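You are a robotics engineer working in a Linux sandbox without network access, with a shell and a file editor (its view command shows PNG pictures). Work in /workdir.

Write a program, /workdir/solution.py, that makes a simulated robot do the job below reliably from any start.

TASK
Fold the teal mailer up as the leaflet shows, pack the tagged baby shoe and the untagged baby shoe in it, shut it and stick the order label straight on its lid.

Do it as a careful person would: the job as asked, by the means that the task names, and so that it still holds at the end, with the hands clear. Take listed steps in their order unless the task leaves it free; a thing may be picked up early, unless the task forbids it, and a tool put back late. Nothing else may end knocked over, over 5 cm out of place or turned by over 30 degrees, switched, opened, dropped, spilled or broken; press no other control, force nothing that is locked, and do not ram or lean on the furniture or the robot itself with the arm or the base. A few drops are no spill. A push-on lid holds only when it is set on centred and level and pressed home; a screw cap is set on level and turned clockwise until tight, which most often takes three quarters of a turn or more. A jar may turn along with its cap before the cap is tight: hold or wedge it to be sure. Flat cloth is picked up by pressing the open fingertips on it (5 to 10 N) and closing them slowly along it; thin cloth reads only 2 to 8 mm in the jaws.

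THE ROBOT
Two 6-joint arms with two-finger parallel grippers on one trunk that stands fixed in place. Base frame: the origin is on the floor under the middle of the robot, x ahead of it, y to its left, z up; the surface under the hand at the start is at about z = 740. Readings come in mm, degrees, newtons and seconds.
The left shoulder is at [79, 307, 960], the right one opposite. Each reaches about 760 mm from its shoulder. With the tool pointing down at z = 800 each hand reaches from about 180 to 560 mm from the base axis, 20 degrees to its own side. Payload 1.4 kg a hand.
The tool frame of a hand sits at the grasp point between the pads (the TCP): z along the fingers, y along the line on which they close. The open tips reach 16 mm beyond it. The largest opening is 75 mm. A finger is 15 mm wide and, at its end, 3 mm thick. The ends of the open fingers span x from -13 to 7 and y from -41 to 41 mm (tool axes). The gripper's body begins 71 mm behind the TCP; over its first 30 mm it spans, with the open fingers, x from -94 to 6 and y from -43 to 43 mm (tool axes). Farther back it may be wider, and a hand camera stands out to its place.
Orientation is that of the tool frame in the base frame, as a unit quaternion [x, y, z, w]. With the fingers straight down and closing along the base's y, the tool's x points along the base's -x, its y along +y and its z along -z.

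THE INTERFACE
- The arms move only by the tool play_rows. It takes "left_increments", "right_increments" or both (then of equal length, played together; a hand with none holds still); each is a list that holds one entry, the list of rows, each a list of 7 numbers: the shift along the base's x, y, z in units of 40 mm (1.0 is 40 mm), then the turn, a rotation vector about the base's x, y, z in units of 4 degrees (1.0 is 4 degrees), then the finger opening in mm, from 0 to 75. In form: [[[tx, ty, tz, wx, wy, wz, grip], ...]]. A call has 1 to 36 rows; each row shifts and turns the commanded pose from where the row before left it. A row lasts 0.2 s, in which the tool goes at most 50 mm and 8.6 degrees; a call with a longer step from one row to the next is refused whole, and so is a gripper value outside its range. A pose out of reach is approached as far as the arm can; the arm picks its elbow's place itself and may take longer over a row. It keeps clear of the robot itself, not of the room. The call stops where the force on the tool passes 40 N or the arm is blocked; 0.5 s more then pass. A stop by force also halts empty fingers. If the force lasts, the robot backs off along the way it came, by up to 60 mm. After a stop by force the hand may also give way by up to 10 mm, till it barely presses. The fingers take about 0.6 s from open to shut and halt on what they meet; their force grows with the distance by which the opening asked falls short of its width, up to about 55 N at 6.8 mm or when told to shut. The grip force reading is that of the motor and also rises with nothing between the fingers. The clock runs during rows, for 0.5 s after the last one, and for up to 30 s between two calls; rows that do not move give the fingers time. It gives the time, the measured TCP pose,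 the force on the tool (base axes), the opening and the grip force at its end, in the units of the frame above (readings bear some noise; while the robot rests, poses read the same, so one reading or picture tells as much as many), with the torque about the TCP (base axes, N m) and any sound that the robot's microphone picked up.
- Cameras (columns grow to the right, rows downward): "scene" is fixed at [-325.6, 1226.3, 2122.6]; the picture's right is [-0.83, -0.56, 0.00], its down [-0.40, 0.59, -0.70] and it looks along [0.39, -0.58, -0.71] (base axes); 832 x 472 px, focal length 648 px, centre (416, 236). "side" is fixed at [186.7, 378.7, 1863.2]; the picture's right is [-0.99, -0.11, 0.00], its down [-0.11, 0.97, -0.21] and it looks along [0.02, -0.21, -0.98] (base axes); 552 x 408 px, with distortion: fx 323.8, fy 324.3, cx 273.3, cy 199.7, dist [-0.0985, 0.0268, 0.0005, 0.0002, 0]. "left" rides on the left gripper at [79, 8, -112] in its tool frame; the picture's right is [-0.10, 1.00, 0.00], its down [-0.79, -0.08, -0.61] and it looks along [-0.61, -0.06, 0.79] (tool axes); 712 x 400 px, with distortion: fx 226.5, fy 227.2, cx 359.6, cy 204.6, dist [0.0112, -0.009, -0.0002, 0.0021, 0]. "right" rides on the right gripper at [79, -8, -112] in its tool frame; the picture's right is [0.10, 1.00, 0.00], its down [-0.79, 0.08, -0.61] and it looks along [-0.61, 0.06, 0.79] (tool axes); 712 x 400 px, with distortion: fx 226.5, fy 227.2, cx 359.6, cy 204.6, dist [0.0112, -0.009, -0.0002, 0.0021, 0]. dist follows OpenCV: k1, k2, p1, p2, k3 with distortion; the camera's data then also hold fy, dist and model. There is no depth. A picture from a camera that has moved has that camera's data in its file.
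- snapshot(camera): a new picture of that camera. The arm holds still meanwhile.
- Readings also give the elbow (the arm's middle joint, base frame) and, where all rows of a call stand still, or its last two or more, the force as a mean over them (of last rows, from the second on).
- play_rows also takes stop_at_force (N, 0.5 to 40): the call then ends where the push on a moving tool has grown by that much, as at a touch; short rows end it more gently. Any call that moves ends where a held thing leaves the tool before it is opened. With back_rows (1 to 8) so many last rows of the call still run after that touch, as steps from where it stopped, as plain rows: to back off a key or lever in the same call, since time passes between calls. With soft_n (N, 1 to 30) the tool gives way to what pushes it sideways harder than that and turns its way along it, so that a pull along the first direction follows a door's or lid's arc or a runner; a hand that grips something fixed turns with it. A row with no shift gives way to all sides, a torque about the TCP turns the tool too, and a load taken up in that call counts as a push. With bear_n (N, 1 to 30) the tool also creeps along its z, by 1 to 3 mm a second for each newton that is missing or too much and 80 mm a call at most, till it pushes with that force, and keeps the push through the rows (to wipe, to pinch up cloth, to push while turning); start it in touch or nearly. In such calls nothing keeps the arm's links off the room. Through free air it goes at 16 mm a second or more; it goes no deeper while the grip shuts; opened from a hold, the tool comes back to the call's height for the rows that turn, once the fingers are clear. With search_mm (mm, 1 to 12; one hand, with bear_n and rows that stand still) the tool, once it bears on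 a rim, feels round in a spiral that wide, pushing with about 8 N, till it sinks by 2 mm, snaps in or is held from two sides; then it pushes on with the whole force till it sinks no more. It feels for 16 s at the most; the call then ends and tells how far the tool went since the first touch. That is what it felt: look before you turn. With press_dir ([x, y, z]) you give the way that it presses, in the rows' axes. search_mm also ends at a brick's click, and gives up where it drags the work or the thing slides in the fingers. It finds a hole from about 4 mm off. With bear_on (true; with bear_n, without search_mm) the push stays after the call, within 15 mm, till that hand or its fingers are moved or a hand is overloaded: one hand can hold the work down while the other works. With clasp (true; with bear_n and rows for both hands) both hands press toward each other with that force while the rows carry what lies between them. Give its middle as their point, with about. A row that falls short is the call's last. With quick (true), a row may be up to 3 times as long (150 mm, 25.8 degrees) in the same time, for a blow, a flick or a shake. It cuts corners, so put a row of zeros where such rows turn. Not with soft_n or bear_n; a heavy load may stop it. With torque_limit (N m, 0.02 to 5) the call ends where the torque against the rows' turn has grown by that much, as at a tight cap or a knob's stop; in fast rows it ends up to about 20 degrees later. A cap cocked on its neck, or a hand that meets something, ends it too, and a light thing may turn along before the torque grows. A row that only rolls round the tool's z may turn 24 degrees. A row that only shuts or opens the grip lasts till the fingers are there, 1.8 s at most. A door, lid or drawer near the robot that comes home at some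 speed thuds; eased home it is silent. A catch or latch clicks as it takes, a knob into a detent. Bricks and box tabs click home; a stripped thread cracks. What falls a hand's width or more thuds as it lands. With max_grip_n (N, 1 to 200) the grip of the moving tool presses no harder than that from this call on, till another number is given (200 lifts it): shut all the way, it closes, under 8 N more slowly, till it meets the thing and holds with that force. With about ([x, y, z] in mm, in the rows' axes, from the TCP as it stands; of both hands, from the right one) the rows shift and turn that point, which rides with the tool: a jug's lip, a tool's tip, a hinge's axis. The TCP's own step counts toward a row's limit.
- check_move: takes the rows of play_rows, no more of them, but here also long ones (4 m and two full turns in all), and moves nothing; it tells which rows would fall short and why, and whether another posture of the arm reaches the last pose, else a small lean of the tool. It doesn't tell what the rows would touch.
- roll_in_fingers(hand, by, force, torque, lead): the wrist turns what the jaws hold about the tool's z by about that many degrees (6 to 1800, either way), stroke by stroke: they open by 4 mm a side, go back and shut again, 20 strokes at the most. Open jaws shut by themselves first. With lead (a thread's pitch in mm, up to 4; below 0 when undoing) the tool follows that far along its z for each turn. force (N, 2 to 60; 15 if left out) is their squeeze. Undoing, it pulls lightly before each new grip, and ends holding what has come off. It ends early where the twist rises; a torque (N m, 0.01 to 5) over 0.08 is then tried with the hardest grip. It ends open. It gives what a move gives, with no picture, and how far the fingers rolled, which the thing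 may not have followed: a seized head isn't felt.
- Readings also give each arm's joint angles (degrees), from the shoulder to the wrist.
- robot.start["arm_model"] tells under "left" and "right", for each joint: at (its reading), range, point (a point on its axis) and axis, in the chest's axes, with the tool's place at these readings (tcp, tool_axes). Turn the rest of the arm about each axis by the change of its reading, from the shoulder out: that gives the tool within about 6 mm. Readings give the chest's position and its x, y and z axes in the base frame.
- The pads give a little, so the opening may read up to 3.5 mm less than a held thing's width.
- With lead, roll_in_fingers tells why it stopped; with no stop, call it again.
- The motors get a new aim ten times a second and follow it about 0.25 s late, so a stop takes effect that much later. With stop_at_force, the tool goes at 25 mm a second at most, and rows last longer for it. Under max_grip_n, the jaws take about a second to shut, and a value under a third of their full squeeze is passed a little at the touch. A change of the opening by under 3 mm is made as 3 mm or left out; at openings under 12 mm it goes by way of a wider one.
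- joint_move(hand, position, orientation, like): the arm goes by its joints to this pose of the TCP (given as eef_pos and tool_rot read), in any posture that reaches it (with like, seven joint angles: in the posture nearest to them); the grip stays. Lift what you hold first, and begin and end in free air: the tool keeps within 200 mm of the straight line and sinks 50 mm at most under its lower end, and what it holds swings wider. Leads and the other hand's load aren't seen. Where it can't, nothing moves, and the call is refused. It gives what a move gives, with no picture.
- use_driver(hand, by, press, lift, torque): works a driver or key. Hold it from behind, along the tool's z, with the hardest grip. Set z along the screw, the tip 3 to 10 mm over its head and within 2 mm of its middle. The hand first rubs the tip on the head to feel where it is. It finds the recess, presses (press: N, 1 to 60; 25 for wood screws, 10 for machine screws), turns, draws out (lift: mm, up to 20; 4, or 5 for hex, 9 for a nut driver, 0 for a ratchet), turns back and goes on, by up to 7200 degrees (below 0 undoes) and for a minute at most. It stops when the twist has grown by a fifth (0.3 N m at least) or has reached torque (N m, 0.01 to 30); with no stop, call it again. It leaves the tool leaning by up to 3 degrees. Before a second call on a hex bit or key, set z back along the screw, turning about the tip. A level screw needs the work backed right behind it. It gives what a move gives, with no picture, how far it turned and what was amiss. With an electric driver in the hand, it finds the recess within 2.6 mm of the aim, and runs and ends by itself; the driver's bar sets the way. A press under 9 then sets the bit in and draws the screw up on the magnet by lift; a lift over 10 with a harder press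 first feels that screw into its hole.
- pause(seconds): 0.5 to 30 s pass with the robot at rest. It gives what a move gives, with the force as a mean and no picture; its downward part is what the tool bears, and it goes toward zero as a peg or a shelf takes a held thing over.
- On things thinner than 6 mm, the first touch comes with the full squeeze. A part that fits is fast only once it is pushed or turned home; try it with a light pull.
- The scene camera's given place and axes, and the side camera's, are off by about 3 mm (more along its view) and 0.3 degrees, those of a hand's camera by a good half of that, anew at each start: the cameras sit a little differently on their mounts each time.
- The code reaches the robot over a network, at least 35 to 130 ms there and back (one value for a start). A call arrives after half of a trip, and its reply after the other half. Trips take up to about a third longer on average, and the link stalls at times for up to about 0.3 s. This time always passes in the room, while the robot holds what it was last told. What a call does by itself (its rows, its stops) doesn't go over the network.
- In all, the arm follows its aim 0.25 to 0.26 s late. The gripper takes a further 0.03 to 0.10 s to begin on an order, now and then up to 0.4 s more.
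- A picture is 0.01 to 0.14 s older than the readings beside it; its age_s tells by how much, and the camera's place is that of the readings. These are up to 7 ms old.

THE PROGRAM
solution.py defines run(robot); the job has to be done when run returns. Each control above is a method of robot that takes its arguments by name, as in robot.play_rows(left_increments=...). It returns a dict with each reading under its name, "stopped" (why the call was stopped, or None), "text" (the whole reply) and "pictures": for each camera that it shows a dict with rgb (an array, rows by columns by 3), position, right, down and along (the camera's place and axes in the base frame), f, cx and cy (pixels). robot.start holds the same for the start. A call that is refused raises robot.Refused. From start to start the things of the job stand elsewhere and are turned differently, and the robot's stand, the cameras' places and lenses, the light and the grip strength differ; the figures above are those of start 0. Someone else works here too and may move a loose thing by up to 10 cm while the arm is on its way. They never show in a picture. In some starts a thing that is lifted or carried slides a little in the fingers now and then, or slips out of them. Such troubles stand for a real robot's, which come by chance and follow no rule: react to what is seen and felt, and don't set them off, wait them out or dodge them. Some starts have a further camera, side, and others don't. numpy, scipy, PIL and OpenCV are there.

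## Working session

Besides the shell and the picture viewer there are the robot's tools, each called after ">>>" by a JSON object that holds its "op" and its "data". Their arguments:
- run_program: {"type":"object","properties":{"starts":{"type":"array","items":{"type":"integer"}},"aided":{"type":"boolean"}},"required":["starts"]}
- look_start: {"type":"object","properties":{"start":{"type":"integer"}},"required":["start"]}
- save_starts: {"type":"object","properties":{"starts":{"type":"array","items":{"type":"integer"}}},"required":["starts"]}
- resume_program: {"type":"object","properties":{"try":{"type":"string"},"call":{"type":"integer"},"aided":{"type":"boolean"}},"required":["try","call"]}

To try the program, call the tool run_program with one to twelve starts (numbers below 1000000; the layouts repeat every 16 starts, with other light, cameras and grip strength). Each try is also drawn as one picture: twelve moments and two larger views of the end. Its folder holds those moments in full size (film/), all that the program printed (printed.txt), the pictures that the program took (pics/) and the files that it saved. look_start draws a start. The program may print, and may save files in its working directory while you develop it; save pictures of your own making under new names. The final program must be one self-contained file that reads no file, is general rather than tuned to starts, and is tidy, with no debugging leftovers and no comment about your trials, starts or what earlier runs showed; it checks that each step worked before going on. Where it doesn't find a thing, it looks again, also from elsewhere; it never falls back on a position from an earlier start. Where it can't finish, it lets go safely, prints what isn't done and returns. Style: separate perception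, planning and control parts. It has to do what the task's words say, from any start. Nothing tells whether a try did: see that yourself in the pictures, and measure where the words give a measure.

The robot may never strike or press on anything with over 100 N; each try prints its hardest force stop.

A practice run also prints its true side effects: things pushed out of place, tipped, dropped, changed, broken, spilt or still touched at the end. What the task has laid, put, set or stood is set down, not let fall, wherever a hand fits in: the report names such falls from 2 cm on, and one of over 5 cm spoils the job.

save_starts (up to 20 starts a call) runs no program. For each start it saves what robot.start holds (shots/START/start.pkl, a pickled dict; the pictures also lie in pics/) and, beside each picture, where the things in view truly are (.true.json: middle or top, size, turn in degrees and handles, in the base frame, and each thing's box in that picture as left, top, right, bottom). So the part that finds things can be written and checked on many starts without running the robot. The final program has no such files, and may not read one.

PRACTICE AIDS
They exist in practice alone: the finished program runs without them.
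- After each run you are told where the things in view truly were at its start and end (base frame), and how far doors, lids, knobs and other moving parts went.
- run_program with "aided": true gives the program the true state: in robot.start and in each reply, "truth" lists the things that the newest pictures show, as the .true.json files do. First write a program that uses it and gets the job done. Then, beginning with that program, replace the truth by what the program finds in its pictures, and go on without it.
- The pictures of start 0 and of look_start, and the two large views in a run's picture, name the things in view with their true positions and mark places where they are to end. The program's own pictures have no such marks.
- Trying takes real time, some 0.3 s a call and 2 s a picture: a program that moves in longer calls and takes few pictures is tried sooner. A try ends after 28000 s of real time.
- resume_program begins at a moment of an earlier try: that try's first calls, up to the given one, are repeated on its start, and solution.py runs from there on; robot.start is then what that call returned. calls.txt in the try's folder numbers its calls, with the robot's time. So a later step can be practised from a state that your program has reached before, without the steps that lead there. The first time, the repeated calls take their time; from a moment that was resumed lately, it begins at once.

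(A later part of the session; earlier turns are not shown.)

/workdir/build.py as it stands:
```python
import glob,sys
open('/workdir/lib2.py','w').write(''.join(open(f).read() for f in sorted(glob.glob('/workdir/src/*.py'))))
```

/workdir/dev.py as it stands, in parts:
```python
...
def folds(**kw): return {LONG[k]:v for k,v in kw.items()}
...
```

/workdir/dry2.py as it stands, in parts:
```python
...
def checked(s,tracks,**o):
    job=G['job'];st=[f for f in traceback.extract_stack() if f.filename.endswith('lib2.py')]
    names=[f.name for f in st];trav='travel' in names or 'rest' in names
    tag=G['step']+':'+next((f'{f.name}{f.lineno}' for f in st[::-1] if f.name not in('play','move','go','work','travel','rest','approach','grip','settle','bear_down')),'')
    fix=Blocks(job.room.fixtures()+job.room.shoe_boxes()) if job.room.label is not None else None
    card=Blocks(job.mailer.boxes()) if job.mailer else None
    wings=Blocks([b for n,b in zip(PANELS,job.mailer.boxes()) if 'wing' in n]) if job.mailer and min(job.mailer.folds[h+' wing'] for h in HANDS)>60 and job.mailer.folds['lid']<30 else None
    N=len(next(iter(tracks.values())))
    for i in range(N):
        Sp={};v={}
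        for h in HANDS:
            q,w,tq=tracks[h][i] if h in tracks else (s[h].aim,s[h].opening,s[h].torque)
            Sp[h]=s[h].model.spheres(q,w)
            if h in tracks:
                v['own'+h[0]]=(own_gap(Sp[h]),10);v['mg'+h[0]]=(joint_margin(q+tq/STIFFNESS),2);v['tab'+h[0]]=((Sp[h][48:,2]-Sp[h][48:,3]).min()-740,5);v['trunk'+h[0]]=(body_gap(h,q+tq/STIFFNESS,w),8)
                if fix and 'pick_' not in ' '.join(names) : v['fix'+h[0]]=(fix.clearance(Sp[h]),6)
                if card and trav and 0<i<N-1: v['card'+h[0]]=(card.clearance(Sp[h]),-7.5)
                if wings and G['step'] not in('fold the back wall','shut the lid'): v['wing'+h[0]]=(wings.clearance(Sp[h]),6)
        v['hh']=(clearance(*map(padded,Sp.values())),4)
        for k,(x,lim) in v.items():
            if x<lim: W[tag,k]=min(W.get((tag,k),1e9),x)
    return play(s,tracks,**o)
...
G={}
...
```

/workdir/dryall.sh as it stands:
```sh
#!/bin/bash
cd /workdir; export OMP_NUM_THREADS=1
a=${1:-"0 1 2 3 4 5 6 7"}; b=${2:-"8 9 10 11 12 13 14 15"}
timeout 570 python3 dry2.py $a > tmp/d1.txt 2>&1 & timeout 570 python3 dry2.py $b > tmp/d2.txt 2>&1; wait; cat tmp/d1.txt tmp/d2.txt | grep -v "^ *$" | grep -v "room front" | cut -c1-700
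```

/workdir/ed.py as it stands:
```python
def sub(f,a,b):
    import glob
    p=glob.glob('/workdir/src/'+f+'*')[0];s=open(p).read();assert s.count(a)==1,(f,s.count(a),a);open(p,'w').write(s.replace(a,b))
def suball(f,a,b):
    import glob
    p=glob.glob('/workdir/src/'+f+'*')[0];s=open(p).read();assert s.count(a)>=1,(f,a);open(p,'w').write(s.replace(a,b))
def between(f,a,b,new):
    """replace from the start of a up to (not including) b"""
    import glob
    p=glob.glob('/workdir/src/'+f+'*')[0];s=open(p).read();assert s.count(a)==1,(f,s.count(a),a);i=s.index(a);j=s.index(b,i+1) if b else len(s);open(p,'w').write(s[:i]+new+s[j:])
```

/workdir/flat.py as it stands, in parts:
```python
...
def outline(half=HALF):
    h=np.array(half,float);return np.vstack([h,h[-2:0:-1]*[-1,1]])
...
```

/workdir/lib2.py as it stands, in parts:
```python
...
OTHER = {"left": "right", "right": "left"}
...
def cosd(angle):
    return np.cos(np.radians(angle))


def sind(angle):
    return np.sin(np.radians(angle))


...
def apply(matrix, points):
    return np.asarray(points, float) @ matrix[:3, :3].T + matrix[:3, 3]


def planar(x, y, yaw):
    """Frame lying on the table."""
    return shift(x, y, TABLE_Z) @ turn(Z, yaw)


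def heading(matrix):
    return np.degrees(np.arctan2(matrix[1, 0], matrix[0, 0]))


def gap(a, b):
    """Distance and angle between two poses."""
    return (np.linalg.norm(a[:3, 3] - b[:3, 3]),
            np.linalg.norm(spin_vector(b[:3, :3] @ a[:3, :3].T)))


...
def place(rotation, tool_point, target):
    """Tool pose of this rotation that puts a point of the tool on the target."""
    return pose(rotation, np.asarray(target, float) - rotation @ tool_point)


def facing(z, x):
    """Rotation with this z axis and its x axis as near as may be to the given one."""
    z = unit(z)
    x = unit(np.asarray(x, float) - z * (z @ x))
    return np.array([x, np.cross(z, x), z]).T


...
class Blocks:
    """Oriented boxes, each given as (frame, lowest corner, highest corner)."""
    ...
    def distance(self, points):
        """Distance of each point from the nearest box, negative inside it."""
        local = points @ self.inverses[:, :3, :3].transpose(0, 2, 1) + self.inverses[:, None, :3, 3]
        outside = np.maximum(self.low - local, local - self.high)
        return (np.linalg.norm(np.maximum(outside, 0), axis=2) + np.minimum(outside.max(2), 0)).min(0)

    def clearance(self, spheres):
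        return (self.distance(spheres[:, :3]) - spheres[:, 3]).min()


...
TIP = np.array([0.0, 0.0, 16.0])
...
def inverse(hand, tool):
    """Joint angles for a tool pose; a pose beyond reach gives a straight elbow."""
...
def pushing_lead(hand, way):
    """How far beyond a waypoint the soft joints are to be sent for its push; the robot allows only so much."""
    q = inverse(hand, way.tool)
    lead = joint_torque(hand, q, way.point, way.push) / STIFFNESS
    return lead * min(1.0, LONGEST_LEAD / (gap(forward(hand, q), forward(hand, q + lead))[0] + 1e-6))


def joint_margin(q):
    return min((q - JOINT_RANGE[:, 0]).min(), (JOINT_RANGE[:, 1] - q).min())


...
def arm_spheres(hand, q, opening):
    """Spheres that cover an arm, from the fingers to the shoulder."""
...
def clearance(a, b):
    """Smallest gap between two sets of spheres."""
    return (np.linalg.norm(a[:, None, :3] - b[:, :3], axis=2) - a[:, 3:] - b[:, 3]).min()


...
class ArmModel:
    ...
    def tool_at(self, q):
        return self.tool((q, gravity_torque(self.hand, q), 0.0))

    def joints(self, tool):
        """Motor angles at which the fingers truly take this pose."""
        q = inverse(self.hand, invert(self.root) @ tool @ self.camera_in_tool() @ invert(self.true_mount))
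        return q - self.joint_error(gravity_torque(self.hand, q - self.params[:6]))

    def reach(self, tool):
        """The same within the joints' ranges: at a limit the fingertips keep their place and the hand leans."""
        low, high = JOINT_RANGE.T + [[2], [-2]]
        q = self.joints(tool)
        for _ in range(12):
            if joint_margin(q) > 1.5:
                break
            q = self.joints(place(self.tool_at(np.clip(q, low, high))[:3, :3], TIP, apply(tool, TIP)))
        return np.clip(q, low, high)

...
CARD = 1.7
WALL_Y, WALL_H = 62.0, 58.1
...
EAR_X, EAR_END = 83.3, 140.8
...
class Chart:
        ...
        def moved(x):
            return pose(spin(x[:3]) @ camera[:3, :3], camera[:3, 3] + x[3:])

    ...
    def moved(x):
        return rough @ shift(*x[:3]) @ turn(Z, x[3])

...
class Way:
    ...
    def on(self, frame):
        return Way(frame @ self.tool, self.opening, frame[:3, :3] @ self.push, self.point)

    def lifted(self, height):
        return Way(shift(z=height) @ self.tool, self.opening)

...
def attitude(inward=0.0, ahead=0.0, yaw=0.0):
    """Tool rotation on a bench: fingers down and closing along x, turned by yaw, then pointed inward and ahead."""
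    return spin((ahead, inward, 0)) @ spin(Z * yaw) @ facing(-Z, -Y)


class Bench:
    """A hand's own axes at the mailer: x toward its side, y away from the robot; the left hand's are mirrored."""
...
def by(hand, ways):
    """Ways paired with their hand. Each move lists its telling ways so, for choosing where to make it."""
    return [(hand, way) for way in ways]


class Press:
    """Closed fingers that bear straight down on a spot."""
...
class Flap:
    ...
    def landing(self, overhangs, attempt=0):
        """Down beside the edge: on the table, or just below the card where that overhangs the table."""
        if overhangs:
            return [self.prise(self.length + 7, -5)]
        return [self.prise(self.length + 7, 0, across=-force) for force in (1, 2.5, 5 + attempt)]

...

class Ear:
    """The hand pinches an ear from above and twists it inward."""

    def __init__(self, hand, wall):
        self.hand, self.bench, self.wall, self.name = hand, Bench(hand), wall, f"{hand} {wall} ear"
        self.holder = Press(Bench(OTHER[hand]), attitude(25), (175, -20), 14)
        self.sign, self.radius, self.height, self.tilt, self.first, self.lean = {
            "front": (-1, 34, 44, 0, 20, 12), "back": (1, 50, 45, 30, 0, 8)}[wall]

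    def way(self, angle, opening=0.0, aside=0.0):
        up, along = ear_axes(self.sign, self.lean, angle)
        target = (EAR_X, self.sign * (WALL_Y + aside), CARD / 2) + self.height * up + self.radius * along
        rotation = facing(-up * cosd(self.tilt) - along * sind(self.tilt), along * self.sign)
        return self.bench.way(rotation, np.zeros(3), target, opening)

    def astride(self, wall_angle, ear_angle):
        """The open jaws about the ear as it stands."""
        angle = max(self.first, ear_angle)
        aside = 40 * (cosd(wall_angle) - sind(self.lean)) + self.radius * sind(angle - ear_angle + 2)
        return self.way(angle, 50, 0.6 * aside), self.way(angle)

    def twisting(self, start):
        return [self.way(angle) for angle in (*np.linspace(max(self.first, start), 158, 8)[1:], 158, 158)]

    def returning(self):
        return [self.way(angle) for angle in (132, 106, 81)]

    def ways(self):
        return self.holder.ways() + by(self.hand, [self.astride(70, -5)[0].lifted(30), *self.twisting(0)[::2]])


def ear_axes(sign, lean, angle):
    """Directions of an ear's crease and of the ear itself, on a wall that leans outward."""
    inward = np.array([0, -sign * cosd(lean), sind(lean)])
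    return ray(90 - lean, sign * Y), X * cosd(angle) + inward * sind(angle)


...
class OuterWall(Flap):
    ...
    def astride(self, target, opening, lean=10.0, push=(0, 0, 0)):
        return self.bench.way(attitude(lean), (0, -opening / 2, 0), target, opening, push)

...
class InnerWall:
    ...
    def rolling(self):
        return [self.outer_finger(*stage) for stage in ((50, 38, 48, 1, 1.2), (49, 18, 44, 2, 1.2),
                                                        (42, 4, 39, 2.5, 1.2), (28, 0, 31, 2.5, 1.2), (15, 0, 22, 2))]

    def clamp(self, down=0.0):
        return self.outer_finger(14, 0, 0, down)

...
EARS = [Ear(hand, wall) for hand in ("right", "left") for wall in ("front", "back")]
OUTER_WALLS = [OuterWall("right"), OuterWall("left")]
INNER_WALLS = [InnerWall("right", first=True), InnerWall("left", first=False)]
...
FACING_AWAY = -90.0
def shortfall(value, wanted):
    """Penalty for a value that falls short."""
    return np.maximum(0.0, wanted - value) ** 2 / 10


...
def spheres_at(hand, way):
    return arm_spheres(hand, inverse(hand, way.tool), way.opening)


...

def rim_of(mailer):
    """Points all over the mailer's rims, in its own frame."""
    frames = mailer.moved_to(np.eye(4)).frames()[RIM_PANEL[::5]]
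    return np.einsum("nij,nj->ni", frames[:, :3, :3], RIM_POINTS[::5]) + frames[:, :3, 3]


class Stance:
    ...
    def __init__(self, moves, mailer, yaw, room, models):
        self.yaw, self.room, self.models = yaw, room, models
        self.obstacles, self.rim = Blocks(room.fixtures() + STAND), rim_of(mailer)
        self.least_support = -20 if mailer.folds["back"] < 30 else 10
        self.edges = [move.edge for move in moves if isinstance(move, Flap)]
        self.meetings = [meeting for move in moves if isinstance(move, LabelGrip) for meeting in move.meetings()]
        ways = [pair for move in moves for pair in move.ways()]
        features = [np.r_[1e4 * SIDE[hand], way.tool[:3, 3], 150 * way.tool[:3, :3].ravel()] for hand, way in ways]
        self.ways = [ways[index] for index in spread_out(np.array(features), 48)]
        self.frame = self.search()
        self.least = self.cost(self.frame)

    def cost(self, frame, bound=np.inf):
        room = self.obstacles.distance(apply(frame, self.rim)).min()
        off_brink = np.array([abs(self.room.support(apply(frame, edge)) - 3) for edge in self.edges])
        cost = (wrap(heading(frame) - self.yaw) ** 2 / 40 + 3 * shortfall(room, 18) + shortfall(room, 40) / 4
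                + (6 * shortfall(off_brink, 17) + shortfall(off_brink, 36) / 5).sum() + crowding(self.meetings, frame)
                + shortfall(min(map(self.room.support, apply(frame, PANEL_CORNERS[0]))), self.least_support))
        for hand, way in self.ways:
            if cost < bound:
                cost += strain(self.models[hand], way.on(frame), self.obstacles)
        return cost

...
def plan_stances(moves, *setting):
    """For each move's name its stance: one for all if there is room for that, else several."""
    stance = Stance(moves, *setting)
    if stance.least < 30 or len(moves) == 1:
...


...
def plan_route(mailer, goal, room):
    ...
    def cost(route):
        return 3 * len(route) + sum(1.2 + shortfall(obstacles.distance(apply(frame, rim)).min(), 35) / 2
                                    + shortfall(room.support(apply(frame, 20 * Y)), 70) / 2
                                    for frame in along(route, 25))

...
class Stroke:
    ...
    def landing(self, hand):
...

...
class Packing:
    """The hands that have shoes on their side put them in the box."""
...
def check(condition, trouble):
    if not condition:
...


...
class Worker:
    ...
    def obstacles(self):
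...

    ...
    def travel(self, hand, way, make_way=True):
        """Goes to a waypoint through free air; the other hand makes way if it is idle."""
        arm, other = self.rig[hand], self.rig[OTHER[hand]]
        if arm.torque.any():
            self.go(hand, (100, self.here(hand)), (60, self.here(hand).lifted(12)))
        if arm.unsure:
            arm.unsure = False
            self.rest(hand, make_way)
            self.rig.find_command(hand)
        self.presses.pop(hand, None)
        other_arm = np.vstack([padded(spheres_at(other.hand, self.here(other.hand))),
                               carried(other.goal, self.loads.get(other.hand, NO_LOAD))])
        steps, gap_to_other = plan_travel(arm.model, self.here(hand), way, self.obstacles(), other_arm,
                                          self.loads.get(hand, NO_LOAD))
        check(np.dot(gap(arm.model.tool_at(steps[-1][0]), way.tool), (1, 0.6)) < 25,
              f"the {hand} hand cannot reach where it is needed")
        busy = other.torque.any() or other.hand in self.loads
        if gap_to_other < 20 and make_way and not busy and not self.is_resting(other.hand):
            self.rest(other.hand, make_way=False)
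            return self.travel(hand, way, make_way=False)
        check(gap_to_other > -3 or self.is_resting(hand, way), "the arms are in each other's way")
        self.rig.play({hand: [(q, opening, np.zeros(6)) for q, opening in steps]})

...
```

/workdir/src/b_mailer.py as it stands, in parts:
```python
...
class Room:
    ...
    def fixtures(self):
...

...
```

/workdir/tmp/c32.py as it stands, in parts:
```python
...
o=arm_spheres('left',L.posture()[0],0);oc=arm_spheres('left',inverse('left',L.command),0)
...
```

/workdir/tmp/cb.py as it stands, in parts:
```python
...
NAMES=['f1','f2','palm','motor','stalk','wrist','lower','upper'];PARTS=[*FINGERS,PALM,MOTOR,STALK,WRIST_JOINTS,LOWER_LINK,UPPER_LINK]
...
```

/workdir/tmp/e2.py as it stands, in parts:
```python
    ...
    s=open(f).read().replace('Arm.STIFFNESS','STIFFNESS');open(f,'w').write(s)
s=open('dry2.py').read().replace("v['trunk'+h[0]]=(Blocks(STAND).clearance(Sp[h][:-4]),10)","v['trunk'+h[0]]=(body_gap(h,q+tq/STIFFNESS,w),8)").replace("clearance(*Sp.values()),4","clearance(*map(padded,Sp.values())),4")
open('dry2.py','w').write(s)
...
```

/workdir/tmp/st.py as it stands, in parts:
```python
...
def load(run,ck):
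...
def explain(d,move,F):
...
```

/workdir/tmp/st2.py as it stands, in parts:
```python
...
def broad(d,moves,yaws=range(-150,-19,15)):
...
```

```bash
cd /workdir && cat > tmp/st3.py <<'EOF'
import sys;sys.path.insert(0,'/workdir/tmp')
from st import *
from st2 import broad
d=load('087_start45',12);print(d['room'].leaflet_foot,d['room'].outline[:,0].min(),d['room'].label[:3,3])
for F in planar(315,55,-87),planar(340,55,-87),planar(340,100,-75): explain(d,EARS[1],F)
broad(d,[EARS[1]],range(-120,-39,20))
EARS[1].holder=Press(Bench('left'),attitude(25,0,60),(175,-20),14)
broad(d,[EARS[1]],range(-120,-39,20))
# parts in lock-left
F=planar(370,0,-90);w=INNER_WALLS[1];o=w.holder.landing[-1].on(F)
b=spheres_at('right',o);bc=arm_spheres('right',inverse('right',o.tool)+pushing_lead('right',o),0)
for way in w.rolling()+[w.clamp(18)]:
    way=way.on(F);a=spheres_at('left',way);ac=arm_spheres('left',inverse('left',way.tool)+pushing_lead('left',way),way.opening)
    print(min((round(clearance(a[p],b[r])),n,m) for n,p in zip(NAMES,PARTS) for m,r in zip(NAMES,PARTS)),min((round(clearance(ac[p],bc[r])),n,m) for n,p in zip(NAMES,PARTS) for m,r in zip(NAMES,PARTS)))
EOF
python3 tmp/st3.py; cat tmp/c32.py | head -30; grep -n "reach" runs/087_start32/log.txt | cut -c1-300
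```

```text
678.0 192.0 [ 420. -177.  816.]
(315,55,-87) rim 4
   l c=7 q=[ -1.  26. 137.  16.  66.   2.] mg=38 fix=288wrist0 stand=17stalk own=74
   r c=2 q=[ 27.  37.  95.  42.  58. -64.] mg=46 fix=21f21 stand=203f1 own=213
   r c=1 q=[ 31.  31. 112.  19.  66. -36.] mg=63 fix=21palm1 stand=157stalk own=218
   r c=10 q=[ 49.  63.  52.  82. 109. 114.] mg=4 fix=109f21 stand=140stalk own=173
   r c=10 q=[ 49.  63.  52.  82. 109. 114.] mg=4 fix=109f21 stand=140stalk own=173
(340,55,-87) rim 1
   r c=13 q=[ 25.  42.  86.  46.  58. -66.] mg=42 fix=13f21 stand=228f1 own=210
   r c=5 q=[ 29.  35. 105.  22.  66. -38.] mg=64 fix=18f21 stand=182stalk own=225
   r c=128 q=[ 47.  69.  40.  87. 110. 111.] mg=1 fix=100f11 stand=165stalk own=165
   r c=128 q=[ 47.  69.  40.  87. 110. 111.] mg=1 fix=100f11 stand=165stalk own=165
(340,100,-75) rim 18
   l c=321 q=[-11.  22. 143.  12.  67.   4.] mg=32 fix=315wrist0 stand=-3stalk own=58
   r c=4 q=[ 34.  47.  84.  35.  64. -46.] mg=53 fix=18stalk2 stand=227palm own=218
   r c=225 q=[ 51.  83.  14.  97. 112. 103.] mg=-9 fix=136f21 stand=131stalk own=144
   r c=225 q=[ 51.  83.  14.  97. 112. 103.] mg=-9 fix=136f21 stand=131stalk own=144
-120:302(400, 100) -100:159(320, 75) -80:214(340, 50) -60:737(480, -200) -40:869(480, -200) 
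-120:301(420, 100) -100:159(320, 75) -80:136(320, 50) -60:737(480, -200) -40:919(480, -200) 
(63, 'f2', 'palm') (85, 'f2', 'palm')
(60, 'f2', 'palm') (69, 'f2', 'wrist')
(24, 'wrist', 'wrist') (48, 'palm', 'wrist')
(8, 'wrist', 'wrist') (34, 'wrist', 'wrist')
(10, 'wrist', 'wrist') (32, 'wrist', 'wrist')
(19, 'wrist', 'wrist') (34, 'wrist', 'wrist')
import sys;sys.path.insert(0,'/workdir/tmp')
from st import *
d=load('087_start32',28);rig=d['rig'];L,R=rig['left'],rig['right']
job=Job.__new__(Job);job.__dict__.update(d)
o=arm_spheres('left',L.posture()[0],0);oc=arm_spheres('left',inverse('left',L.command),0)
print(L.aim,inverse('left',L.command),R.aim)
steps,g=plan_travel(R.model,job.here('right'),rest_way('right'),job.obstacles(),spheres_at('left',job.here('left')),NO_LOAD);print(g)
for q,w in steps[:8]:
    s=arm_spheres('right',q,w)
    print(q,forward('right',q)[:3,3],*[min((round(clearance(s[p],x[p2])),n+'-'+n2) for n,p in zip(NAMES,PARTS) for n2,p2 in zip(NAMES,PARTS)) for x in (o,oc)])
128:  ! 428 None ['right hand out of reach, approached as far as the arm can: row 3 (row 3: the arm would meet the other arm; short by 17.0 mm and 3.0 degrees)'] [-1.5, 1.3, 13.7] [0.8, 1.4, 0.4] smooth_label:2757/rest:2251/travel:2244
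129:>> Trouble trying to press the label and the lid down: a move was cut short (out of reach).
130:  ! 430 None ['right hand out of reach, approached as far as the arm can: row 3 (row 3: the arm would meet the other arm; short by 26.0 mm and 4.0 degrees)'] [-0.7, 1.3, 14.2] [0.2, 1.2, -0.4] let_go:2641/let_go:2292/rest:2251/travel:2228/rest:2251/travel:2244
131:>> The right hand could not withdraw: a move was cut short (out of reach).
```

```bash
cd /workdir && cat > tmp/st4.py <<'EOF'
import sys;sys.path.insert(0,'/workdir/tmp')
from st import *
for run,F in ('087_start45',planar(315,55,-87)),('087_start42',planar(335,50,-83)),('087_start44',planar(360,15,-90)):
  d=load(run,12);room=d['room'];e=EARS[1]
  print(run)
  for w in [*e.astride(58,0),*e.twisting(0)[:3]]:
    w=w.on(F);s=spheres_at('right',w)
    print(' ',apply(w.tool,TIP),sorted((round(Blocks([b]).clearance(s[p])),n,i) for n,p in zip(NAMES[:-1],PARTS) for i,b in enumerate(room.fixtures()))[:3])
EOF
python3 tmp/st4.py; sed -n 55,72p runs/087_start45/log.txt | cut -c1-200;  sed -n 95,135p runs/087_start42/log.txt | cut -c1-160
```

```text
087_start45
  [398. -66. 772.] [(0, 'f2', 1), (5, 'stalk', 2), (8, 'stalk', 1)]
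  [388. -67. 772.] [(5, 'stalk', 2), (9, 'stalk', 1), (12, 'f2', 1)]
  [372. -64. 774.] [(19, 'palm', 1), (22, 'f2', 1), (35, 'palm', 2)]
  [358. -56. 776.] [(31, 'palm', 1), (41, 'f2', 1), (52, 'palm', 2)]
  [348. -43. 777.] [(60, 'palm', 1), (71, 'f2', 1), (80, 'palm', 2)]
087_start42
  [426. -65. 772.] [(-26, 'f2', 1), (6, 'stalk', 2), (13, 'f1', 1)]
  [416. -66. 772.] [(-9, 'f2', 1), (1, 'f1', 1), (8, 'stalk', 2)]
  [400. -65. 774.] [(10, 'f2', 1), (20, 'palm', 1), (26, 'f1', 1)]
  [385. -58. 776.] [(29, 'palm', 1), (32, 'f2', 1), (44, 'f1', 1)]
  [375. -45. 777.] [(42, 'f2', 1), (54, 'f1', 1), (57, 'palm', 1)]
  look 235 rl (375,138,-81) mv 1/0 err(1,0,1) tilt 0 Lbe=0/-5 [n464 ov0.93]  0.6s
  look 238 r (376,139,-81) mv 2/0 err(-1,1,0) tilt 0 Lbe=0/-5 [n220 ov0.92]  0.4s
  pinch the ear 1.1
  look 245 r (374,137,-82) mv 3/0 err(1,1,-0) tilt 0 Rfe=80/80 [n259 ov0.95]  0.4s
STEP 14 call 245 t=502 cpu=36 fold the right back ear
  look 249 l (373,137,-82) mv 1/0 err(0,0,-0) tilt 0 F=73/73 [n314 ov0.93]  0.3s
  pinch the front wall 1.0
  look 256 l (302,106,-88) mv 2/0 err(0,0,-0) tilt 0  [n365 ov0.95]  0.3s
  look 258 l (302,106,-88) mv 0/0 err(1,0,-0) tilt 0 F=73/73 [n347 ov0.96]  0.3s
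  pinch the front wall 1.0
  ! 261 None ["left hand out of reach, approached as far as the arm can: row 1 (row 1: the arm would meet the robot's body; short by 7.0 mm and 0.0 degrees)"] [0.3, 0.5, 0.6] [0.8, 0.0, 0.1] fold_ear:
>> Trouble trying to fold the right back ear: a move was cut short (out of reach).
  look 269 l (288,101,-88) mv 15/0 err(1,0,-0) tilt 0 F=73/73 [n367 ov0.96]  0.5s
  ! 270 None ["left hand out of reach, approached as far as the arm can: row 3 (row 3: the arm would meet the robot's body; short by 3.0 mm and 0.0 degrees)"] [-0.4, 0.5, 1.2] [1.4, 0.4, 0.9] fold_ear
>> Trouble trying to fold the right back ear: a move was cut short (out of reach).
  ! 277 None ["left hand out of reach, approached as far as the arm can: row 13 (row 13: the arm would meet the robot's body; short by 10.0 mm and 2.0 degrees)"] [0.3, -0.7, -0.1] [-0.3, -1.1, 1.1] fo
>> Trouble trying to fold the right back ear: a move was cut short (out of reach).
GAVE UP
  look 361 l (316,78,-83) mv 1/0 err(1,2,0) tilt 0 F=72/73 [n260 ov0.97]  0.3s
  pinch the front wall 1.2
  look 367 l (315,78,-83) mv 6/0 err(1,2,0) tilt 0  [n261 ov0.97]  0.3s
  look 369 l (315,78,-84) mv 1/0 err(2,2,-0) tilt 0 F=72/73 [n266 ov0.98]  0.3s
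  pinch the front wall 1.2
  look 375 l (314,80,-83) mv 6/0 err(-0,1,0) tilt 0  [n257 ov0.97]  0.4s
>> Trouble trying to fold the right back ear: the mailer will not go where the hands can work on it.
  look 380 l (315,79,-83) mv 2/0 err(1,1,0) tilt 0 F=72/73 [n258 ov0.97]  0.3s
  pinch the front wall 1.2
  look 386 l (316,76,-83) mv 6/0 err(2,-0,0) tilt 0  [n260 ov0.97]  0.3s
  look 388 l (317,76,-84) mv 1/0 err(3,1,-0) tilt 0 F=71/73 [n260 ov0.97]  0.4s
  pinch the front wall 1.2
  look 395 l (317,76,-83) mv 5/0 err(1,3,0) tilt 0  [n261 ov0.97]  0.3s
  look 397 l (316,76,-83) mv 1/0 err(1,2,0) tilt 0 F=72/73 [n257 ov0.98]  0.3s
  pinch the front wall 1.2
  look 403 l (314,76,-83) mv 7/0 err(1,1,0) tilt 0  [n255 ov0.97]  0.3s
  look 405 l (315,76,-83) mv 1/0 err(1,2,0) tilt 0 F=71/73 [n260 ov0.97]  0.4s
  pinch the front wall 1.2
  look 411 l (315,76,-83) mv 7/0 err(2,1,0) tilt 0  [n263 ov0.97]  0.4s
  look 413 l (315,76,-84) mv 1/0 err(2,1,-0) tilt 0 F=71/73 [n259 ov0.97]  0.3s
  pinch the front wall 1.2
  look 420 l (317,79,-83) mv 3/0 err(1,2,0) tilt 0  [n262 ov0.97]  0.3s
  look 422 l (317,79,-83) mv 1/0 err(2,2,0) tilt 0 F=72/73 [n258 ov0.97]  0.4s
  pinch the front wall 1.2
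  look 428 l (315,78,-83) mv 5/0 err(1,1,-0) tilt 0  [n259 ov0.96]  0.4s
  look 430 l (316,77,-83) mv 1/0 err(2,2,0) tilt 0 F=71/73 [n258 ov0.97]  0.3s
  pinch the front wall 1.2
  look 436 l (315,77,-83) mv 6/0 err(1,2,0) tilt 0  [n256 ov0.97]  0.3s
  look 438 l (317,77,-83) mv 2/0 err(1,4,0) tilt 0 F=71/73 [n255 ov0.97]  0.3s
  pinch the front wall 1.2
  look 444 l (315,78,-83) mv 5/0 err(1,3,0) tilt 0  [n255 ov0.97]  0.3s
>> Trouble trying to fold the right back ear: the mailer will not go where the hands can work on it.
  look 449 l (315,78,-83) mv 0/0 err(1,2,0) tilt 0 F=72/73 [n254 ov0.97]  0.3s
  pinch the front wall 1.2
  look 456 l (316,80,-83) mv 4/0 err(1,1,0) tilt 0  [n257 ov0.97]  0.3s
  look 458 l (317,80,-83) mv 1/0 err(2,2,0) tilt 0 F=71/73 [n260 ov0.97]  0.5s
  pinch the front wall 1.2
  look 464 l (317,81,-83) mv 3/0 err(1,2,0) tilt 0  [n257 ov0.96]  0.3s
  look 466 l (318,81,-83) mv 1/0 err(1,3,0) tilt 0 F=71/73 [n264 ov0.97]  0.3s
  pinch the front wall 1.2
  look 472 l (317,78,-83) mv 4/0 err(1,2,0) tilt 0  [n261 ov0.97]  0.3sTraceback (most recent call last):
  File "/workdir/tmp/st4.py", line 4, in <module>
    d=load(run,12);room=d['room'];e=EARS[1]
  File "/workdir/tmp/st.py", line 6, in load
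    return pickle.load(open(f'/workdir/runs/{run}/ck_{ck}.pkl','rb'))[0]
                       ~~~~^^^^^^^^^^^^^^^^^^^^^^^^^^^^^^^^^^^^^^^^^
FileNotFoundError: [Errno 2] No such file or directory: '/workdir/runs/087_start44/ck_12.pkl'
```

```bash
cd /workdir && cat > tmp/e3.py <<'EOF'
import sys;sys.path.insert(0,'/workdir')
from ed import *
between('d_rec','class Ear:','    def twisting(self, start):','''class Ear:
    """The hand pinches an ear from above and twists it inward; its wall leans out a little, so the ear clears the base."""

    def __init__(self, hand, wall):
        self.hand, self.bench, self.wall, self.name = hand, Bench(hand), wall, f"{hand} {wall} ear"
        self.holder = Press(Bench(OTHER[hand]), attitude(25, 0, {"right": 55, "left": 0}[hand]), (175, -20), 14)
        self.sign, self.radius, self.height, self.tilt, self.first, self.leans = {
            "front": (-1, 34, 44, 0, 20, (12, 12)), "back": (1, 50, 45, 30, 0, (8, 0))}[wall]

    def way(self, angle, opening=0.0, aside=0.0):
        up, along = ear_axes(self.sign, np.interp(angle, (110, 155), self.leans), angle)
        target = (EAR_X, self.sign * (WALL_Y + aside), CARD / 2) + self.height * up + self.radius * along
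        rotation = facing(-up * cosd(self.tilt) - along * sind(self.tilt), along * self.sign)
        return self.bench.way(rotation, np.zeros(3), target, opening)

    def astride(self, wall_angle, ear_angle):
        """The open jaws about the ear as it stands."""
        angle = max(self.first, ear_angle)
        aside = 40 * (cosd(wall_angle) - sind(self.leans[0])) + self.radius * sind(angle - ear_angle + 2)
        return self.way(angle, 50, 0.6 * aside), self.way(angle)

''')
sub('d_rec','''by(self.hand, [self.astride(70, -5)[0].lifted(30), *self.twisting(0)[::2]])''','''by(self.hand, [self.astride(62, -2)[0], *self.twisting(0)[:7:2]])''')
sub('d_rou','''        return 3 * len(route) + sum(1.2 + shortfall(obstacles.distance(apply(frame, rim)).min(), 35) / 2
''','''        return 3 * len(route) + sum(1.2 + shortfall(obstacles.distance(apply(frame, rim)).min(), 35) / 2
                                    + shortfall(apply(frame, -WALL_Y * Y)[0], 265) * (mailer.folds["front"] > 55)
''')
sub('e_','check(gap_to_other > -3 or','check(gap_to_other > -15 or')
EOF
python3 tmp/e3.py && python3 build.py && cat > tmp/st3.py <<'EOF'
import sys;sys.path.insert(0,'/workdir/tmp')
from st import *
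for run in '087_start45','087_start42','087_start41','087_start32','087_start40':
    d=load(run,12);print(run)
    st=plan_stances(EARS + OUTER_WALLS + INNER_WALLS + [Packing(d['room'].shoes)], d['mailer'],FACING_AWAY, d['room'], d['rig'].models)
    print({k[:12]:(*v.frame[:2,3].round().astype(int).tolist(),round(heading(v.frame)),round(v.least)) for k,v in st.items()})
    explain(d,EARS[1],st[EARS[1].name].frame)
EOF
time python3 tmp/st3.py
```

```text
087_start45
{'right front ': (380, 140, -81, 2), 'right back e': (295, 55, -88, 170), 'left front e': (380, 185, -90, 0), 'left back ea': (380, 185, -90, 0), 'right outer': (360, 160, -97, 14), 'left outer': (360, 160, -97, 14), 'right inner': (360, 160, -97, 14), 'left inner': (360, 160, -97, 14), 'shoes': (360, 160, -97, 14)}
(295,55,-88) rim 26
   r c=33 q=[ 28.  36. 104.  32.  58. -62.] mg=56 fix=7stalk2 stand=181f1 own=220
   r c=131 q=[ 54.  54.  71.  70. 113. 122.] mg=-4 fix=120f21 stand=106stalk own=185
087_start42
{'right front ': (375, 185, -75, 7), 'right back e': (310, 110, -82, 168), 'left front e': (385, 235, -87, 0), 'left back ea': (385, 235, -87, 0), 'right outer': (360, 110, -105, 6), 'left outer': (360, 110, -105, 6), 'right inner': (360, 190, -87, 0), 'left inner': (360, 190, -87, 0), 'shoes': (360, 190, -87, 0)}
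(310,110,-82) rim 32
   l c=4 q=[ -7.  20. 142.  20.  63. -55.] mg=33 fix=290wrist0 stand=19stalk own=133
   r c=21 q=[ 35.  45.  87.  35.  61. -57.] mg=53 fix=10stalk2 stand=213f1 own=215
   r c=140 q=[ 59.  65.  46.  77. 117. 123.] mg=-5 fix=123f11 stand=110stalk own=173
087_start41
{'right front ': (385, 50, -87, 29), 'right back e': (385, 50, -87, 29), 'left front e': (385, 50, -87, 29), 'left back ea': (385, 50, -87, 29), 'right outer': (390, 70, -90, 0), 'left outer': (390, 70, -90, 0), 'right inner': (390, 70, -90, 0), 'left inner': (390, 70, -90, 0), 'shoes': (390, 70, -90, 0)}
(385,50,-87) rim 27
   r c=19 q=[ 44.  69.  41.  80. 116. 114.] mg=4 fix=179palm1 stand=194stalk own=174
087_start32
{'right front ': (420, 80, -85, 1), 'right back e': (470, -155, -95, 13), 'left front e': (420, 100, -90, 0), 'left back ea': (420, 100, -90, 0), 'right outer': (410, 85, -90, 1), 'left outer': (410, 85, -90, 1), 'right inner': (410, 85, -90, 1), 'left inner': (410, 85, -90, 1), 'shoes': (410, 85, -90, 1)}
(470,-155,-95) rim 18
087_start40
{'right front ': (410, 25, -85, 18), 'right back e': (410, 25, -85, 18), 'left front e': (410, 25, -85, 18), 'left back ea': (410, 25, -85, 18), 'right outer': (410, 25, -85, 18), 'left outer': (410, 25, -85, 18), 'right inner': (410, 25, -85, 18), 'left inner': (410, 25, -85, 18), 'shoes': (410, 25, -85, 18)}
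(410,25,-85) rim 81
   r c=5 q=[ 19.  61.  58.  59.  58. -74.] mg=29 fix=18stalk1 stand=269lower own=196
   r c=8 q=[ 41.  68.  43.  75. 118. 106.] mg=12 fix=211f21 stand=216lower own=179
real	0m30.187s
user	0m29.898s
sys	0m0.081s
```

```bash
cd /workdir && cat > tmp/e4.py <<'EOF'
import sys;sys.path.insert(0,'/workdir')
from ed import *
sub('d_rec','''self.first, self.leans = {
            "front": (-1, 34, 44, 0, 20, (12, 12)), "back": (1, 50, 45, 30, 0, (8, 0))}[wall]''','''self.first, self.lean = {
            "front": (-1, 34, 44, 0, 20, 12), "back": (1, 50, 45, 30, 0, 8)}[wall]''')
sub('d_rec','np.interp(angle, (110, 155), self.leans)','self.lean')
sub('d_rec','self.leans[0]))','self.lean))')
sub('d_rec','''by(self.hand, [self.astride(62, -2)[0], *self.twisting(0)[:7:2]])''','''by(self.hand, [self.astride(62, -2)[0], *map(self.way, (35, 80, 120, 146))])''')
EOF
python3 tmp/e4.py && python3 build.py && cat >> tmp/st3.py <<'EOF'
    m=d['rig'].models['right'];w=EARS[1].way(158).on(st[EARS[1].name].frame);print('  end',m.joints(w.tool),gap(w.tool,m.tool_at(m.reach(w.tool))))
EOF
time python3 tmp/st3.py
```

```text
087_start45
{'right front ': (380, 140, -81, 2), 'right back e': (300, 100, -85, 38), 'left front e': (380, 185, -90, 0), 'left back ea': (380, 185, -90, 0), 'right outer': (360, 160, -97, 14), 'left outer': (360, 160, -97, 14), 'right inner': (360, 160, -97, 14), 'left inner': (360, 160, -97, 14), 'shoes': (360, 160, -97, 14)}
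(300,100,-85) rim 31
   r c=31 q=[ 33.  43.  92.  36.  58. -59.] mg=52 fix=7stalk2 stand=195f1 own=218
   r c=4 q=[ 55.  64.  49.  79. 111. 105.] mg=9 fix=151f21 stand=89stalk own=176
  end [ 54.  79.  20.  99. 108. 116.] (np.float64(2.365575605923978), np.float64(8.835306292330612))
087_start42
{'right front ': (375, 180, -75, 8), 'right back e': (300, 105, -85, 21), 'left front e': (385, 235, -87, 0), 'left back ea': (385, 235, -87, 0), 'right outer': (360, 110, -105, 6), 'left outer': (360, 110, -105, 6), 'right inner': (360, 190, -87, 0), 'left inner': (360, 190, -87, 0), 'shoes': (360, 190, -87, 0)}
(300,105,-85) rim 47
   r c=16 q=[ 36.  40.  96.  29.  61. -53.] mg=59 fix=12f21 stand=195f1 own=220
   r c=5 q=[ 58.  61.  54.  74. 113. 111.] mg=7 fix=117f11 stand=89stalk own=177
  end [ 57.  72.  33.  89. 111. 122.] (np.float64(0.7972398716095361), np.float64(5.863196836999692))
087_start41
{'right front ': (365, 60, -82, 11), 'right back e': (365, 60, -82, 11), 'left front e': (365, 60, -82, 11), 'left back ea': (365, 60, -82, 11), 'right outer': (365, 60, -82, 11), 'left outer': (365, 60, -82, 11), 'right inner': (365, 60, -82, 11), 'left inner': (365, 60, -82, 11), 'shoes': (365, 60, -82, 11)}
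(365,60,-82) rim 30
   r c=6 q=[ 45.  67.  44.  76. 113.  95.] mg=12 fix=191palm1 stand=150stalk own=179
  end [ 45.  82.  14.  97. 112. 108.] (np.float64(44.93959240320951), np.float64(1.4785763018975535))
087_start32
{'right front ': (470, -195, -97, 14), 'right back e': (470, -195, -97, 14), 'left front e': (420, 100, -90, 0), 'left back ea': (420, 100, -90, 0), 'right outer': (410, 85, -90, 1), 'left outer': (410, 85, -90, 1), 'right inner': (410, 85, -90, 1), 'left inner': (410, 85, -90, 1), 'shoes': (410, 85, -90, 1)}
(470,-195,-97) rim 21
   l c=1 q=[ 32.  68.  51.  52.  67. -24.] mg=29 fix=150palm1 stand=232lower own=202
   r c=1 q=[-10.  65.  51.  75.  61. -91.] mg=13 fix=112wrist0 stand=277lower own=181
  end [ 13.  57.  64.  65. 118.  89.] (np.float64(0.02973100584891146), np.float64(0.010253095647296909))
087_start40
{'right front ': (400, 30, -88, 18), 'right back e': (400, 30, -88, 18), 'left front e': (400, 30, -88, 18), 'left back ea': (400, 30, -88, 18), 'right outer': (400, 30, -88, 18), 'left outer': (400, 30, -88, 18), 'right inner': (400, 30, -88, 18), 'left inner': (400, 30, -88, 18), 'shoes': (400, 30, -88, 18)}
(400,30,-88) rim 86
   r c=6 q=[ 19.  55.  69.  51.  58. -70.] mg=37 fix=17stalk1 stand=272lower own=204
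   r c=8 q=[ 41.  67.  42.  77. 114.  95.] mg=11 fix=210palm1 stand=194stalk own=177
  end [ 40.  82.  13.  97. 113. 107.] (np.float64(47.81009323735368), np.float64(0.28438170721506817))
real	0m31.279s
user	0m30.483s
sys	0m0.104s
```

```bash
cd /workdir && cat > tmp/e5.py <<'EOF'
import sys;sys.path.insert(0,'/workdir')
from ed import *
between('a_','''        for _ in range(12):
            if joint_margin(q) > 1.5:''','''        return np.clip(q, low, high)''','''        for _ in range(18):
            if joint_margin(q) > 1.5:
                break
            lean = np.clip(np.clip(q, low, high) - q, -2, 2) if q[2] > low[2] else (0, 0, 0, -1.5, 0, 0)
            q = self.joints(place(self.tool_at(q + lean)[:3, :3], TIP, apply(tool, TIP)))
''')
sub('d_rec','(35, 80, 120, 146)','(35, 80, 120, 149)')
EOF
python3 tmp/e5.py && python3 build.py && time python3 tmp/st3.py | grep -v "^ *[lr] c" | cut -c1-200
```

```text
087_start45
{'right front ': (380, 140, -81, 2), 'right back e': (305, 60, -90, 45), 'left front e': (380, 185, -90, 0), 'left back ea': (380, 185, -90, 0), 'right outer': (360, 160, -97, 14), 'left outer': (360,
(305,60,-90) rim 22
  end [ 50.  62.  54.  82. 108. 118.] (np.float64(0.022736514331385085), np.float64(1.5973897566034314))
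087_start42
{'right front ': (375, 180, -75, 8), 'right back e': (305, 110, -85, 34), 'left front e': (385, 235, -87, 0), 'left back ea': (385, 235, -87, 0), 'right outer': (360, 110, -105, 6), 'left outer': (360
(305,110,-85) rim 45
  end [ 57.  78.  20.  95. 111. 122.] (np.float64(0.9326901826880282), np.float64(5.698687203834598))
087_start41
{'right front ': (370, 50, -83, 26), 'right back e': (370, 50, -83, 26), 'left front e': (370, 50, -83, 26), 'left back ea': (370, 50, -83, 26), 'right outer': (370, 50, -83, 26), 'left outer': (370, 
(370,50,-83) rim 23
  end [ 44.  82.  14.  98. 112. 108.] (np.float64(0.9240449338561217), np.float64(3.4373583686311977))
087_start32
{'right front ': (420, 80, -85, 1), 'right back e': (315, 85, -83, 10), 'left front e': (420, 100, -90, 0), 'left back ea': (420, 100, -90, 0), 'right outer': (410, 85, -90, 1), 'left outer': (410, 85
(315,85,-83) rim 25
  end [ 52.  72.  35.  91. 112. 117.] (np.float64(0.5299388124206847), np.float64(1.9863921791697863))
087_start40
{'right front ': (400, 25, -88, 29), 'right back e': (400, 25, -88, 29), 'left front e': (400, 25, -88, 29), 'left back ea': (400, 25, -88, 29), 'right outer': (400, 25, -88, 29), 'left outer': (400, 
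(400,25,-88) rim 81
  end [ 40.  82.  13.  97. 113. 107.] (np.float64(0.7763820349470354), np.float64(2.9777717293976615))
real	0m30.027s
user	0m29.618s
sys	0m0.092s
```

```bash
cd /workdir && cat > tmp/e6.py <<'EOF'
import sys;sys.path.insert(0,'/workdir')
from ed import *
sub('d_rec','(35, 80, 120, 149)','(35, 80, 115, 143)')
sub('d_rou','''def rim_of(mailer):''','''def cramped_handle(mailer, frame):
    """Penalty for a raised front wall, by which the mailer is moved, that is too near the robot to be pinched."""
    return shortfall(apply(frame, -WALL_Y * Y)[0], 265) * (mailer.folds["front"] > 55)


def rim_of(mailer):''')
sub('d_rou','''                                    + shortfall(apply(frame, -WALL_Y * Y)[0], 265) * (mailer.folds["front"] > 55)
''','''                                    + cramped_handle(mailer, frame)
''')
sub('d_rou','''        self.yaw, self.room, self.models = yaw, room, models
''','''        self.mailer, self.yaw, self.room, self.models = mailer, yaw, room, models
''')
sub('d_rou','''                + shortfall(min(map(self.room.support''','''                + cramped_handle(self.mailer, frame)
                + shortfall(min(map(self.room.support''')
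s=open('dry2.py').read().replace("clearance(*map(padded,Sp.values())),4","clearance(*Sp.values()),4")
s=s.replace("SUB={","""_pt=lib2.plan_travel
def pt(*a):
    r=_pt(*a)
    if r[1]<5: k=(G['step'],'TRAVELGAP');W[k]=min(W.get(k,99),r[1])
    return r
lib2.plan_travel=pt
SUB={""")
open('dry2.py','w').write(s)
EOF
python3 tmp/e6.py && python3 build.py && time ./dryall.sh "0 9 10 3" "13 12 8 14" | sed -e 's/lock the [a-z]* side:[a-z_]*[0-9]* wing[lr]=-\?[0-9]*; //g' -e 's/pack the [a-z]* shoe:[a-z_]*[0-9]* wing[lr]=-\?[0-9]*; //g' -e 's/\[([-0-9,()]*)\]//g' -e 's/^   sim.*cpu/   cpu/' | cut -c1-700; cat dryall.sh | tail -1 >/dev/null
```

```text
LAYOUT 0
   STANCE(395,20,7)=2 shoe-l5(260,500,60) slide(395,20,7) STANCE(460,-195,-97)=16 STANCE(425,80,-90)=0 STANCE(410,80,-87)=1 carry(444,-71,-45) carry(448,-102,-58) carry(452,-133,-71) carry(456,-164,-84) carry(458,-180,-97) carry(425,80,-90) shoe-l6(448,80,-90) shoe-l0(400,80,-90) STANCE(385,-10,-87)=9 carry(385,-10,-87) left ('right', -16, 1)
   cpu 40 ['choose a place for the blank:5', 'choose places for the box:5', 'turn the mailer:6']
   turn the mailer:carry2517 fixr=1; turn the mailer:carry2518 fixr=1; turn the mailer:carry2512 fixr=1; fold the left front ear:carry2512 fixl=-3; pack the first shoe:pick_shoe2684 cardr=-9; t
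LAYOUT 9
   STANCE(385,0,0)=0 slide(301,100,-74) slide(343,50,-37) slide(385,0,0) STANCE(385,55,-83)=11 carry(385,55,-83) shoe-l2(408,58,-83) shoe-l0(360,52,-83) STANCE(410,30,-68)=12 carry(410,30,-68) left ('left', 32, -1)
   cpu 33 ['lay the blank ready:6', 'choose a place for shutting:6']
   turn the mailer:carry2514 wingl=-1; fold the right front ear TRAVELGAP=-24; pack the first shoe:pick_shoe2684 cardr=-9
LAYOUT 10
   STANCE(380,50,2)=13 shoe-l0(380,500,0) shoe-l0(260,580,0) slide(319,116,-43) slide(380,50,2) STANCE(345,70,-85)=21 STANCE(380,175,-90)=0 STANCE(375,70,-109)=20 carry(345,70,-85) carry(380,175,-90) carry(375,70,-109) shoe-l2(397,63,-109) shoe-l0(351,78,-109) STANCE(395,20,-88)=0 carry(395,20,-88) left ('left', 8, 1)
   cpu 39 ['choose a place for the blank:5', 'lay the blank ready:5', 'choose places for the box:7']
   turn the mailer:carry2514 wingl=-11; fold the right front ear TRAVELGAP=-35; lock the right side:roll_side_in2634 hh=4; pack the first shoe:pick_shoe2684 cardr=-10
LAYOUT 3
   STANCE(410,-20,0)=0 shoe-l0(500,380,0) shoe-l8(540,460,0) slide(420,-31,-44) slide(410,-20,0) STANCE(415,0,-90)=0 carry(415,0,-90) shoe-l10(438,-0,-90) shoe-l2(390,0,-90) STANCE(455,-30,-75)=6 carry(455,-30,-75) left ('left', 0, -1)
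   cpu 29 ['lay the blank ready:5']
   turn the mailer:carry2514 wingl=-22; fold the right front ear TRAVELGAP=-1; pack the first shoe:pick_shoe2684 cardr=-10; pack the first shoe TRAVELGAP=4
LAYOUT 13
   STANCE(360,60,-3)=19 shoe-l2(420,620,0) slide(307,271,-177) shoe-l0(460,500,0) slide(314,227,-133) slide(322,199,-90) slide(341,130,-47) slide(360,60,-3) STANCE(370,140,-80)=3 STANCE(325,100,-82)=31 STANCE(380,190,-90)=0 STANCE(360,160,-97)=15 carry(370,140,-80) carry(325,100,-82) carry(380,190,-90) carry(360,160,-97) shoe-l2(383,157,-97) shoe-l0(335,163,-97) STANCE(395,45,-90)=0 carry(395,45,-90) left ('left', 8, 1)
   cpu 49 ['choose a place for the blank:6', 'lay the blank ready:11', 'choose places for the box:9']
   lay the blank ready:slide2501 trunkl=4; fold the right front ear TRAVELGAP=-32; fold the right back ear:fold_ear2587 leanr=7; pack the first shoe:pick_shoe2684 cardr=-10
LAYOUT 12
   STANCE(370,10,0)=0 shoe-l16(380,580,60) slide(425,223,-80) slide(398,116,-40) slide(370,10,-0) STANCE(355,30,-90)=25 carry(355,30,-90) shoe-l2(378,30,-90) shoe-l3(330,30,-90) STANCE(395,-10,-90)=0 carry(395,-10,-90) left ('left', 8, 1)
   cpu 29 ['lay the blank ready:6']
   turn the mailer:carry2514 wingl=-8; fold the right front ear TRAVELGAP=-34; pack the first shoe:pick_shoe2684 cardr=-10
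LAYOUT 8
   STANCE(420,-20,3)=0 shoe-l16(500,460,0) shoe-l0(540,380,0) slide(451,6,-28) slide(420,-20,3) STANCE(420,25,-88)=22 carry(420,25,-88) shoe-l10(443,26,-88) shoe-l0(395,24,-88) STANCE(435,15,-83)=1 left ('left', 8, 1)
   cpu 27 ['lay the blank ready:5']
   turn the mailer:carry2514 wingl=-19; fold the right front ear TRAVELGAP=-1; fold the right back ear:fold_ear2587 leanr=7; pack the first shoe:pick_shoe2684 cardr=-9; shut the lid TRAVELGAP=-
LAYOUT 14
   STANCE(400,15,-180)=0 shoe-l5(580,300,60) slide(334,32,-106) slide(351,28,-143) slide(400,15,-180) STANCE(410,0,-90)=0 carry(410,0,-90) shoe-l6(433,0,-90) shoe-l0(385,-0,-90) STANCE(395,-10,-90)=0 right ('left', 8, 1)
   cpu 28 ['lay the blank ready:7']
   lay the blank ready:slide2501 trunkr=4; turn the mailer:carry2514 wingr=-18; pack the first shoe:pick_shoe2684 cardr=-10; pack the first shoe TRAVELGAP=4; shut the lid TRAVELGAP=-2
real	2m23.635s
user	4m35.546s
sys	0m0.314s
```

```bash
cd /workdir && cat > tmp/e7.py <<'EOF'
import sys;sys.path.insert(0,'/workdir')
from ed import *
between('d_rou','def cramped_handle','def rim_of','''def cramped_handle(mailer, frame, obstacles):
    """Penalty for too little room above the raised front wall, by which the mailer is moved."""
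    return shortfall(obstacles.distance(apply(frame, [(0, -WALL_Y, 100)]))[0], 110) * (mailer.folds["front"] > 55)


''')
sub('d_rou','cramped_handle(mailer, frame)\n','cramped_handle(mailer, frame, obstacles)\n')
sub('d_rou','cramped_handle(self.mailer, frame)\n','cramped_handle(self.mailer, frame, self.obstacles)\n')
EOF
python3 tmp/e7.py && python3 build.py && time ./dryall.sh "0 4" "13 9" | sed -e 's/lock the [a-z]* side:[a-z_]*[0-9]* wing[lr]=-\?[0-9]*; //g' -e 's/pack the [a-z]* shoe:[a-z_]*[0-9]* wing[lr]=-\?[0-9]*; //g' -e 's/\[([-0-9,()]*)\]//g' -e 's/^   sim.*cpu/   cpu/' | cut -c1-600; cat smoke.py; awk 'length>120' lib2.py | wc -l
```

```text
LAYOUT 0
   STANCE(395,20,7)=2 shoe-l5(260,500,60) slide(395,20,7) STANCE(335,90,-80)=7 STANCE(425,80,-90)=0 STANCE(410,80,-87)=1 carry(335,90,-80) carry(425,80,-90) shoe-l6(448,80,-90) shoe-l0(400,80,-90) STANCE(385,-10,-87)=9 carry(385,-10,-87) left ('right', -16, 1)
   cpu 35 ['choose a place for the blank:5', 'choose places for the box:5']
   fold the right front ear TRAVELGAP=-33; fold the right back ear:fold_ear2587 leanr=6; pack the first shoe:pick_shoe2684 cardr=-9; take the label:pick_label2799 trunkr=0; take the label:pick_
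LAYOUT 4
   STANCE(375,0,0)=0 slide(375,0,-0) STANCE(380,0,-90)=0 carry(380,0,-90) shoe-l2(403,0,-90) shoe-l0(355,-0,-90) STANCE(385,0,-76)=6 carry(385,0,-76) left ('left', 24, -1)
   cpu 24 []
   fold the right front ear TRAVELGAP=-25; pack the first shoe:pick_shoe2684 cardr=-10
LAYOUT 13
   STANCE(360,60,-3)=19 shoe-l2(420,620,0) slide(307,271,-177) shoe-l0(460,500,0) slide(314,227,-133) slide(322,199,-90) slide(341,130,-47) slide(360,60,-3) STANCE(370,140,-80)=3 STANCE(325,100,-82)=31 STANCE(380,190,-90)=0 STANCE(360,160,-97)=15 carry(370,140,-80) carry(325,100,-82) carry(380,190,-90) carry(360,160,-97) shoe-l2(383,157,-97) shoe-l0(335,163,-97) STANCE(395,45,-90)=0 carry(395,45,-90) left ('left', 8, 1)
   cpu 50 ['choose a place for the blank:6', 'lay the blank ready:12', 'choose places for the box:9']
   lay the blank ready:slide2501 trunkl=4; fold the right front ear TRAVELGAP=-32; fold the right back ear:fold_ear2587 leanr=7; pack the first shoe:pick_shoe2684 cardr=-10
LAYOUT 9
   STANCE(385,0,0)=0 slide(301,100,-74) slide(343,50,-37) slide(385,0,0) STANCE(385,55,-83)=11 carry(385,55,-83) shoe-l2(408,58,-83) shoe-l0(360,52,-83) STANCE(410,30,-68)=12 carry(410,30,-68) left ('left', 32, -1)
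   cpu 34 ['lay the blank ready:6', 'choose a place for shutting:6']
   turn the mailer:carry2514 wingl=-1; fold the right front ear TRAVELGAP=-24; pack the first shoe:pick_shoe2684 cardr=-9
import sys,os;sys.path.insert(0,'/workdir');os.makedirs('/tmp/smoke',exist_ok=True)
from util import load
import solution
st=load(0);os.chdir('/tmp/smoke')
class R:
    Refused=RuntimeError;start=st
    def play_rows(s,**k): print('reached play_rows');os._exit(0)
    def snapshot(s,camera): return st
solution.run(R());os.system('cat log.txt')
5
real	1m25.914s
user	2m24.240s
sys	0m0.210s
```

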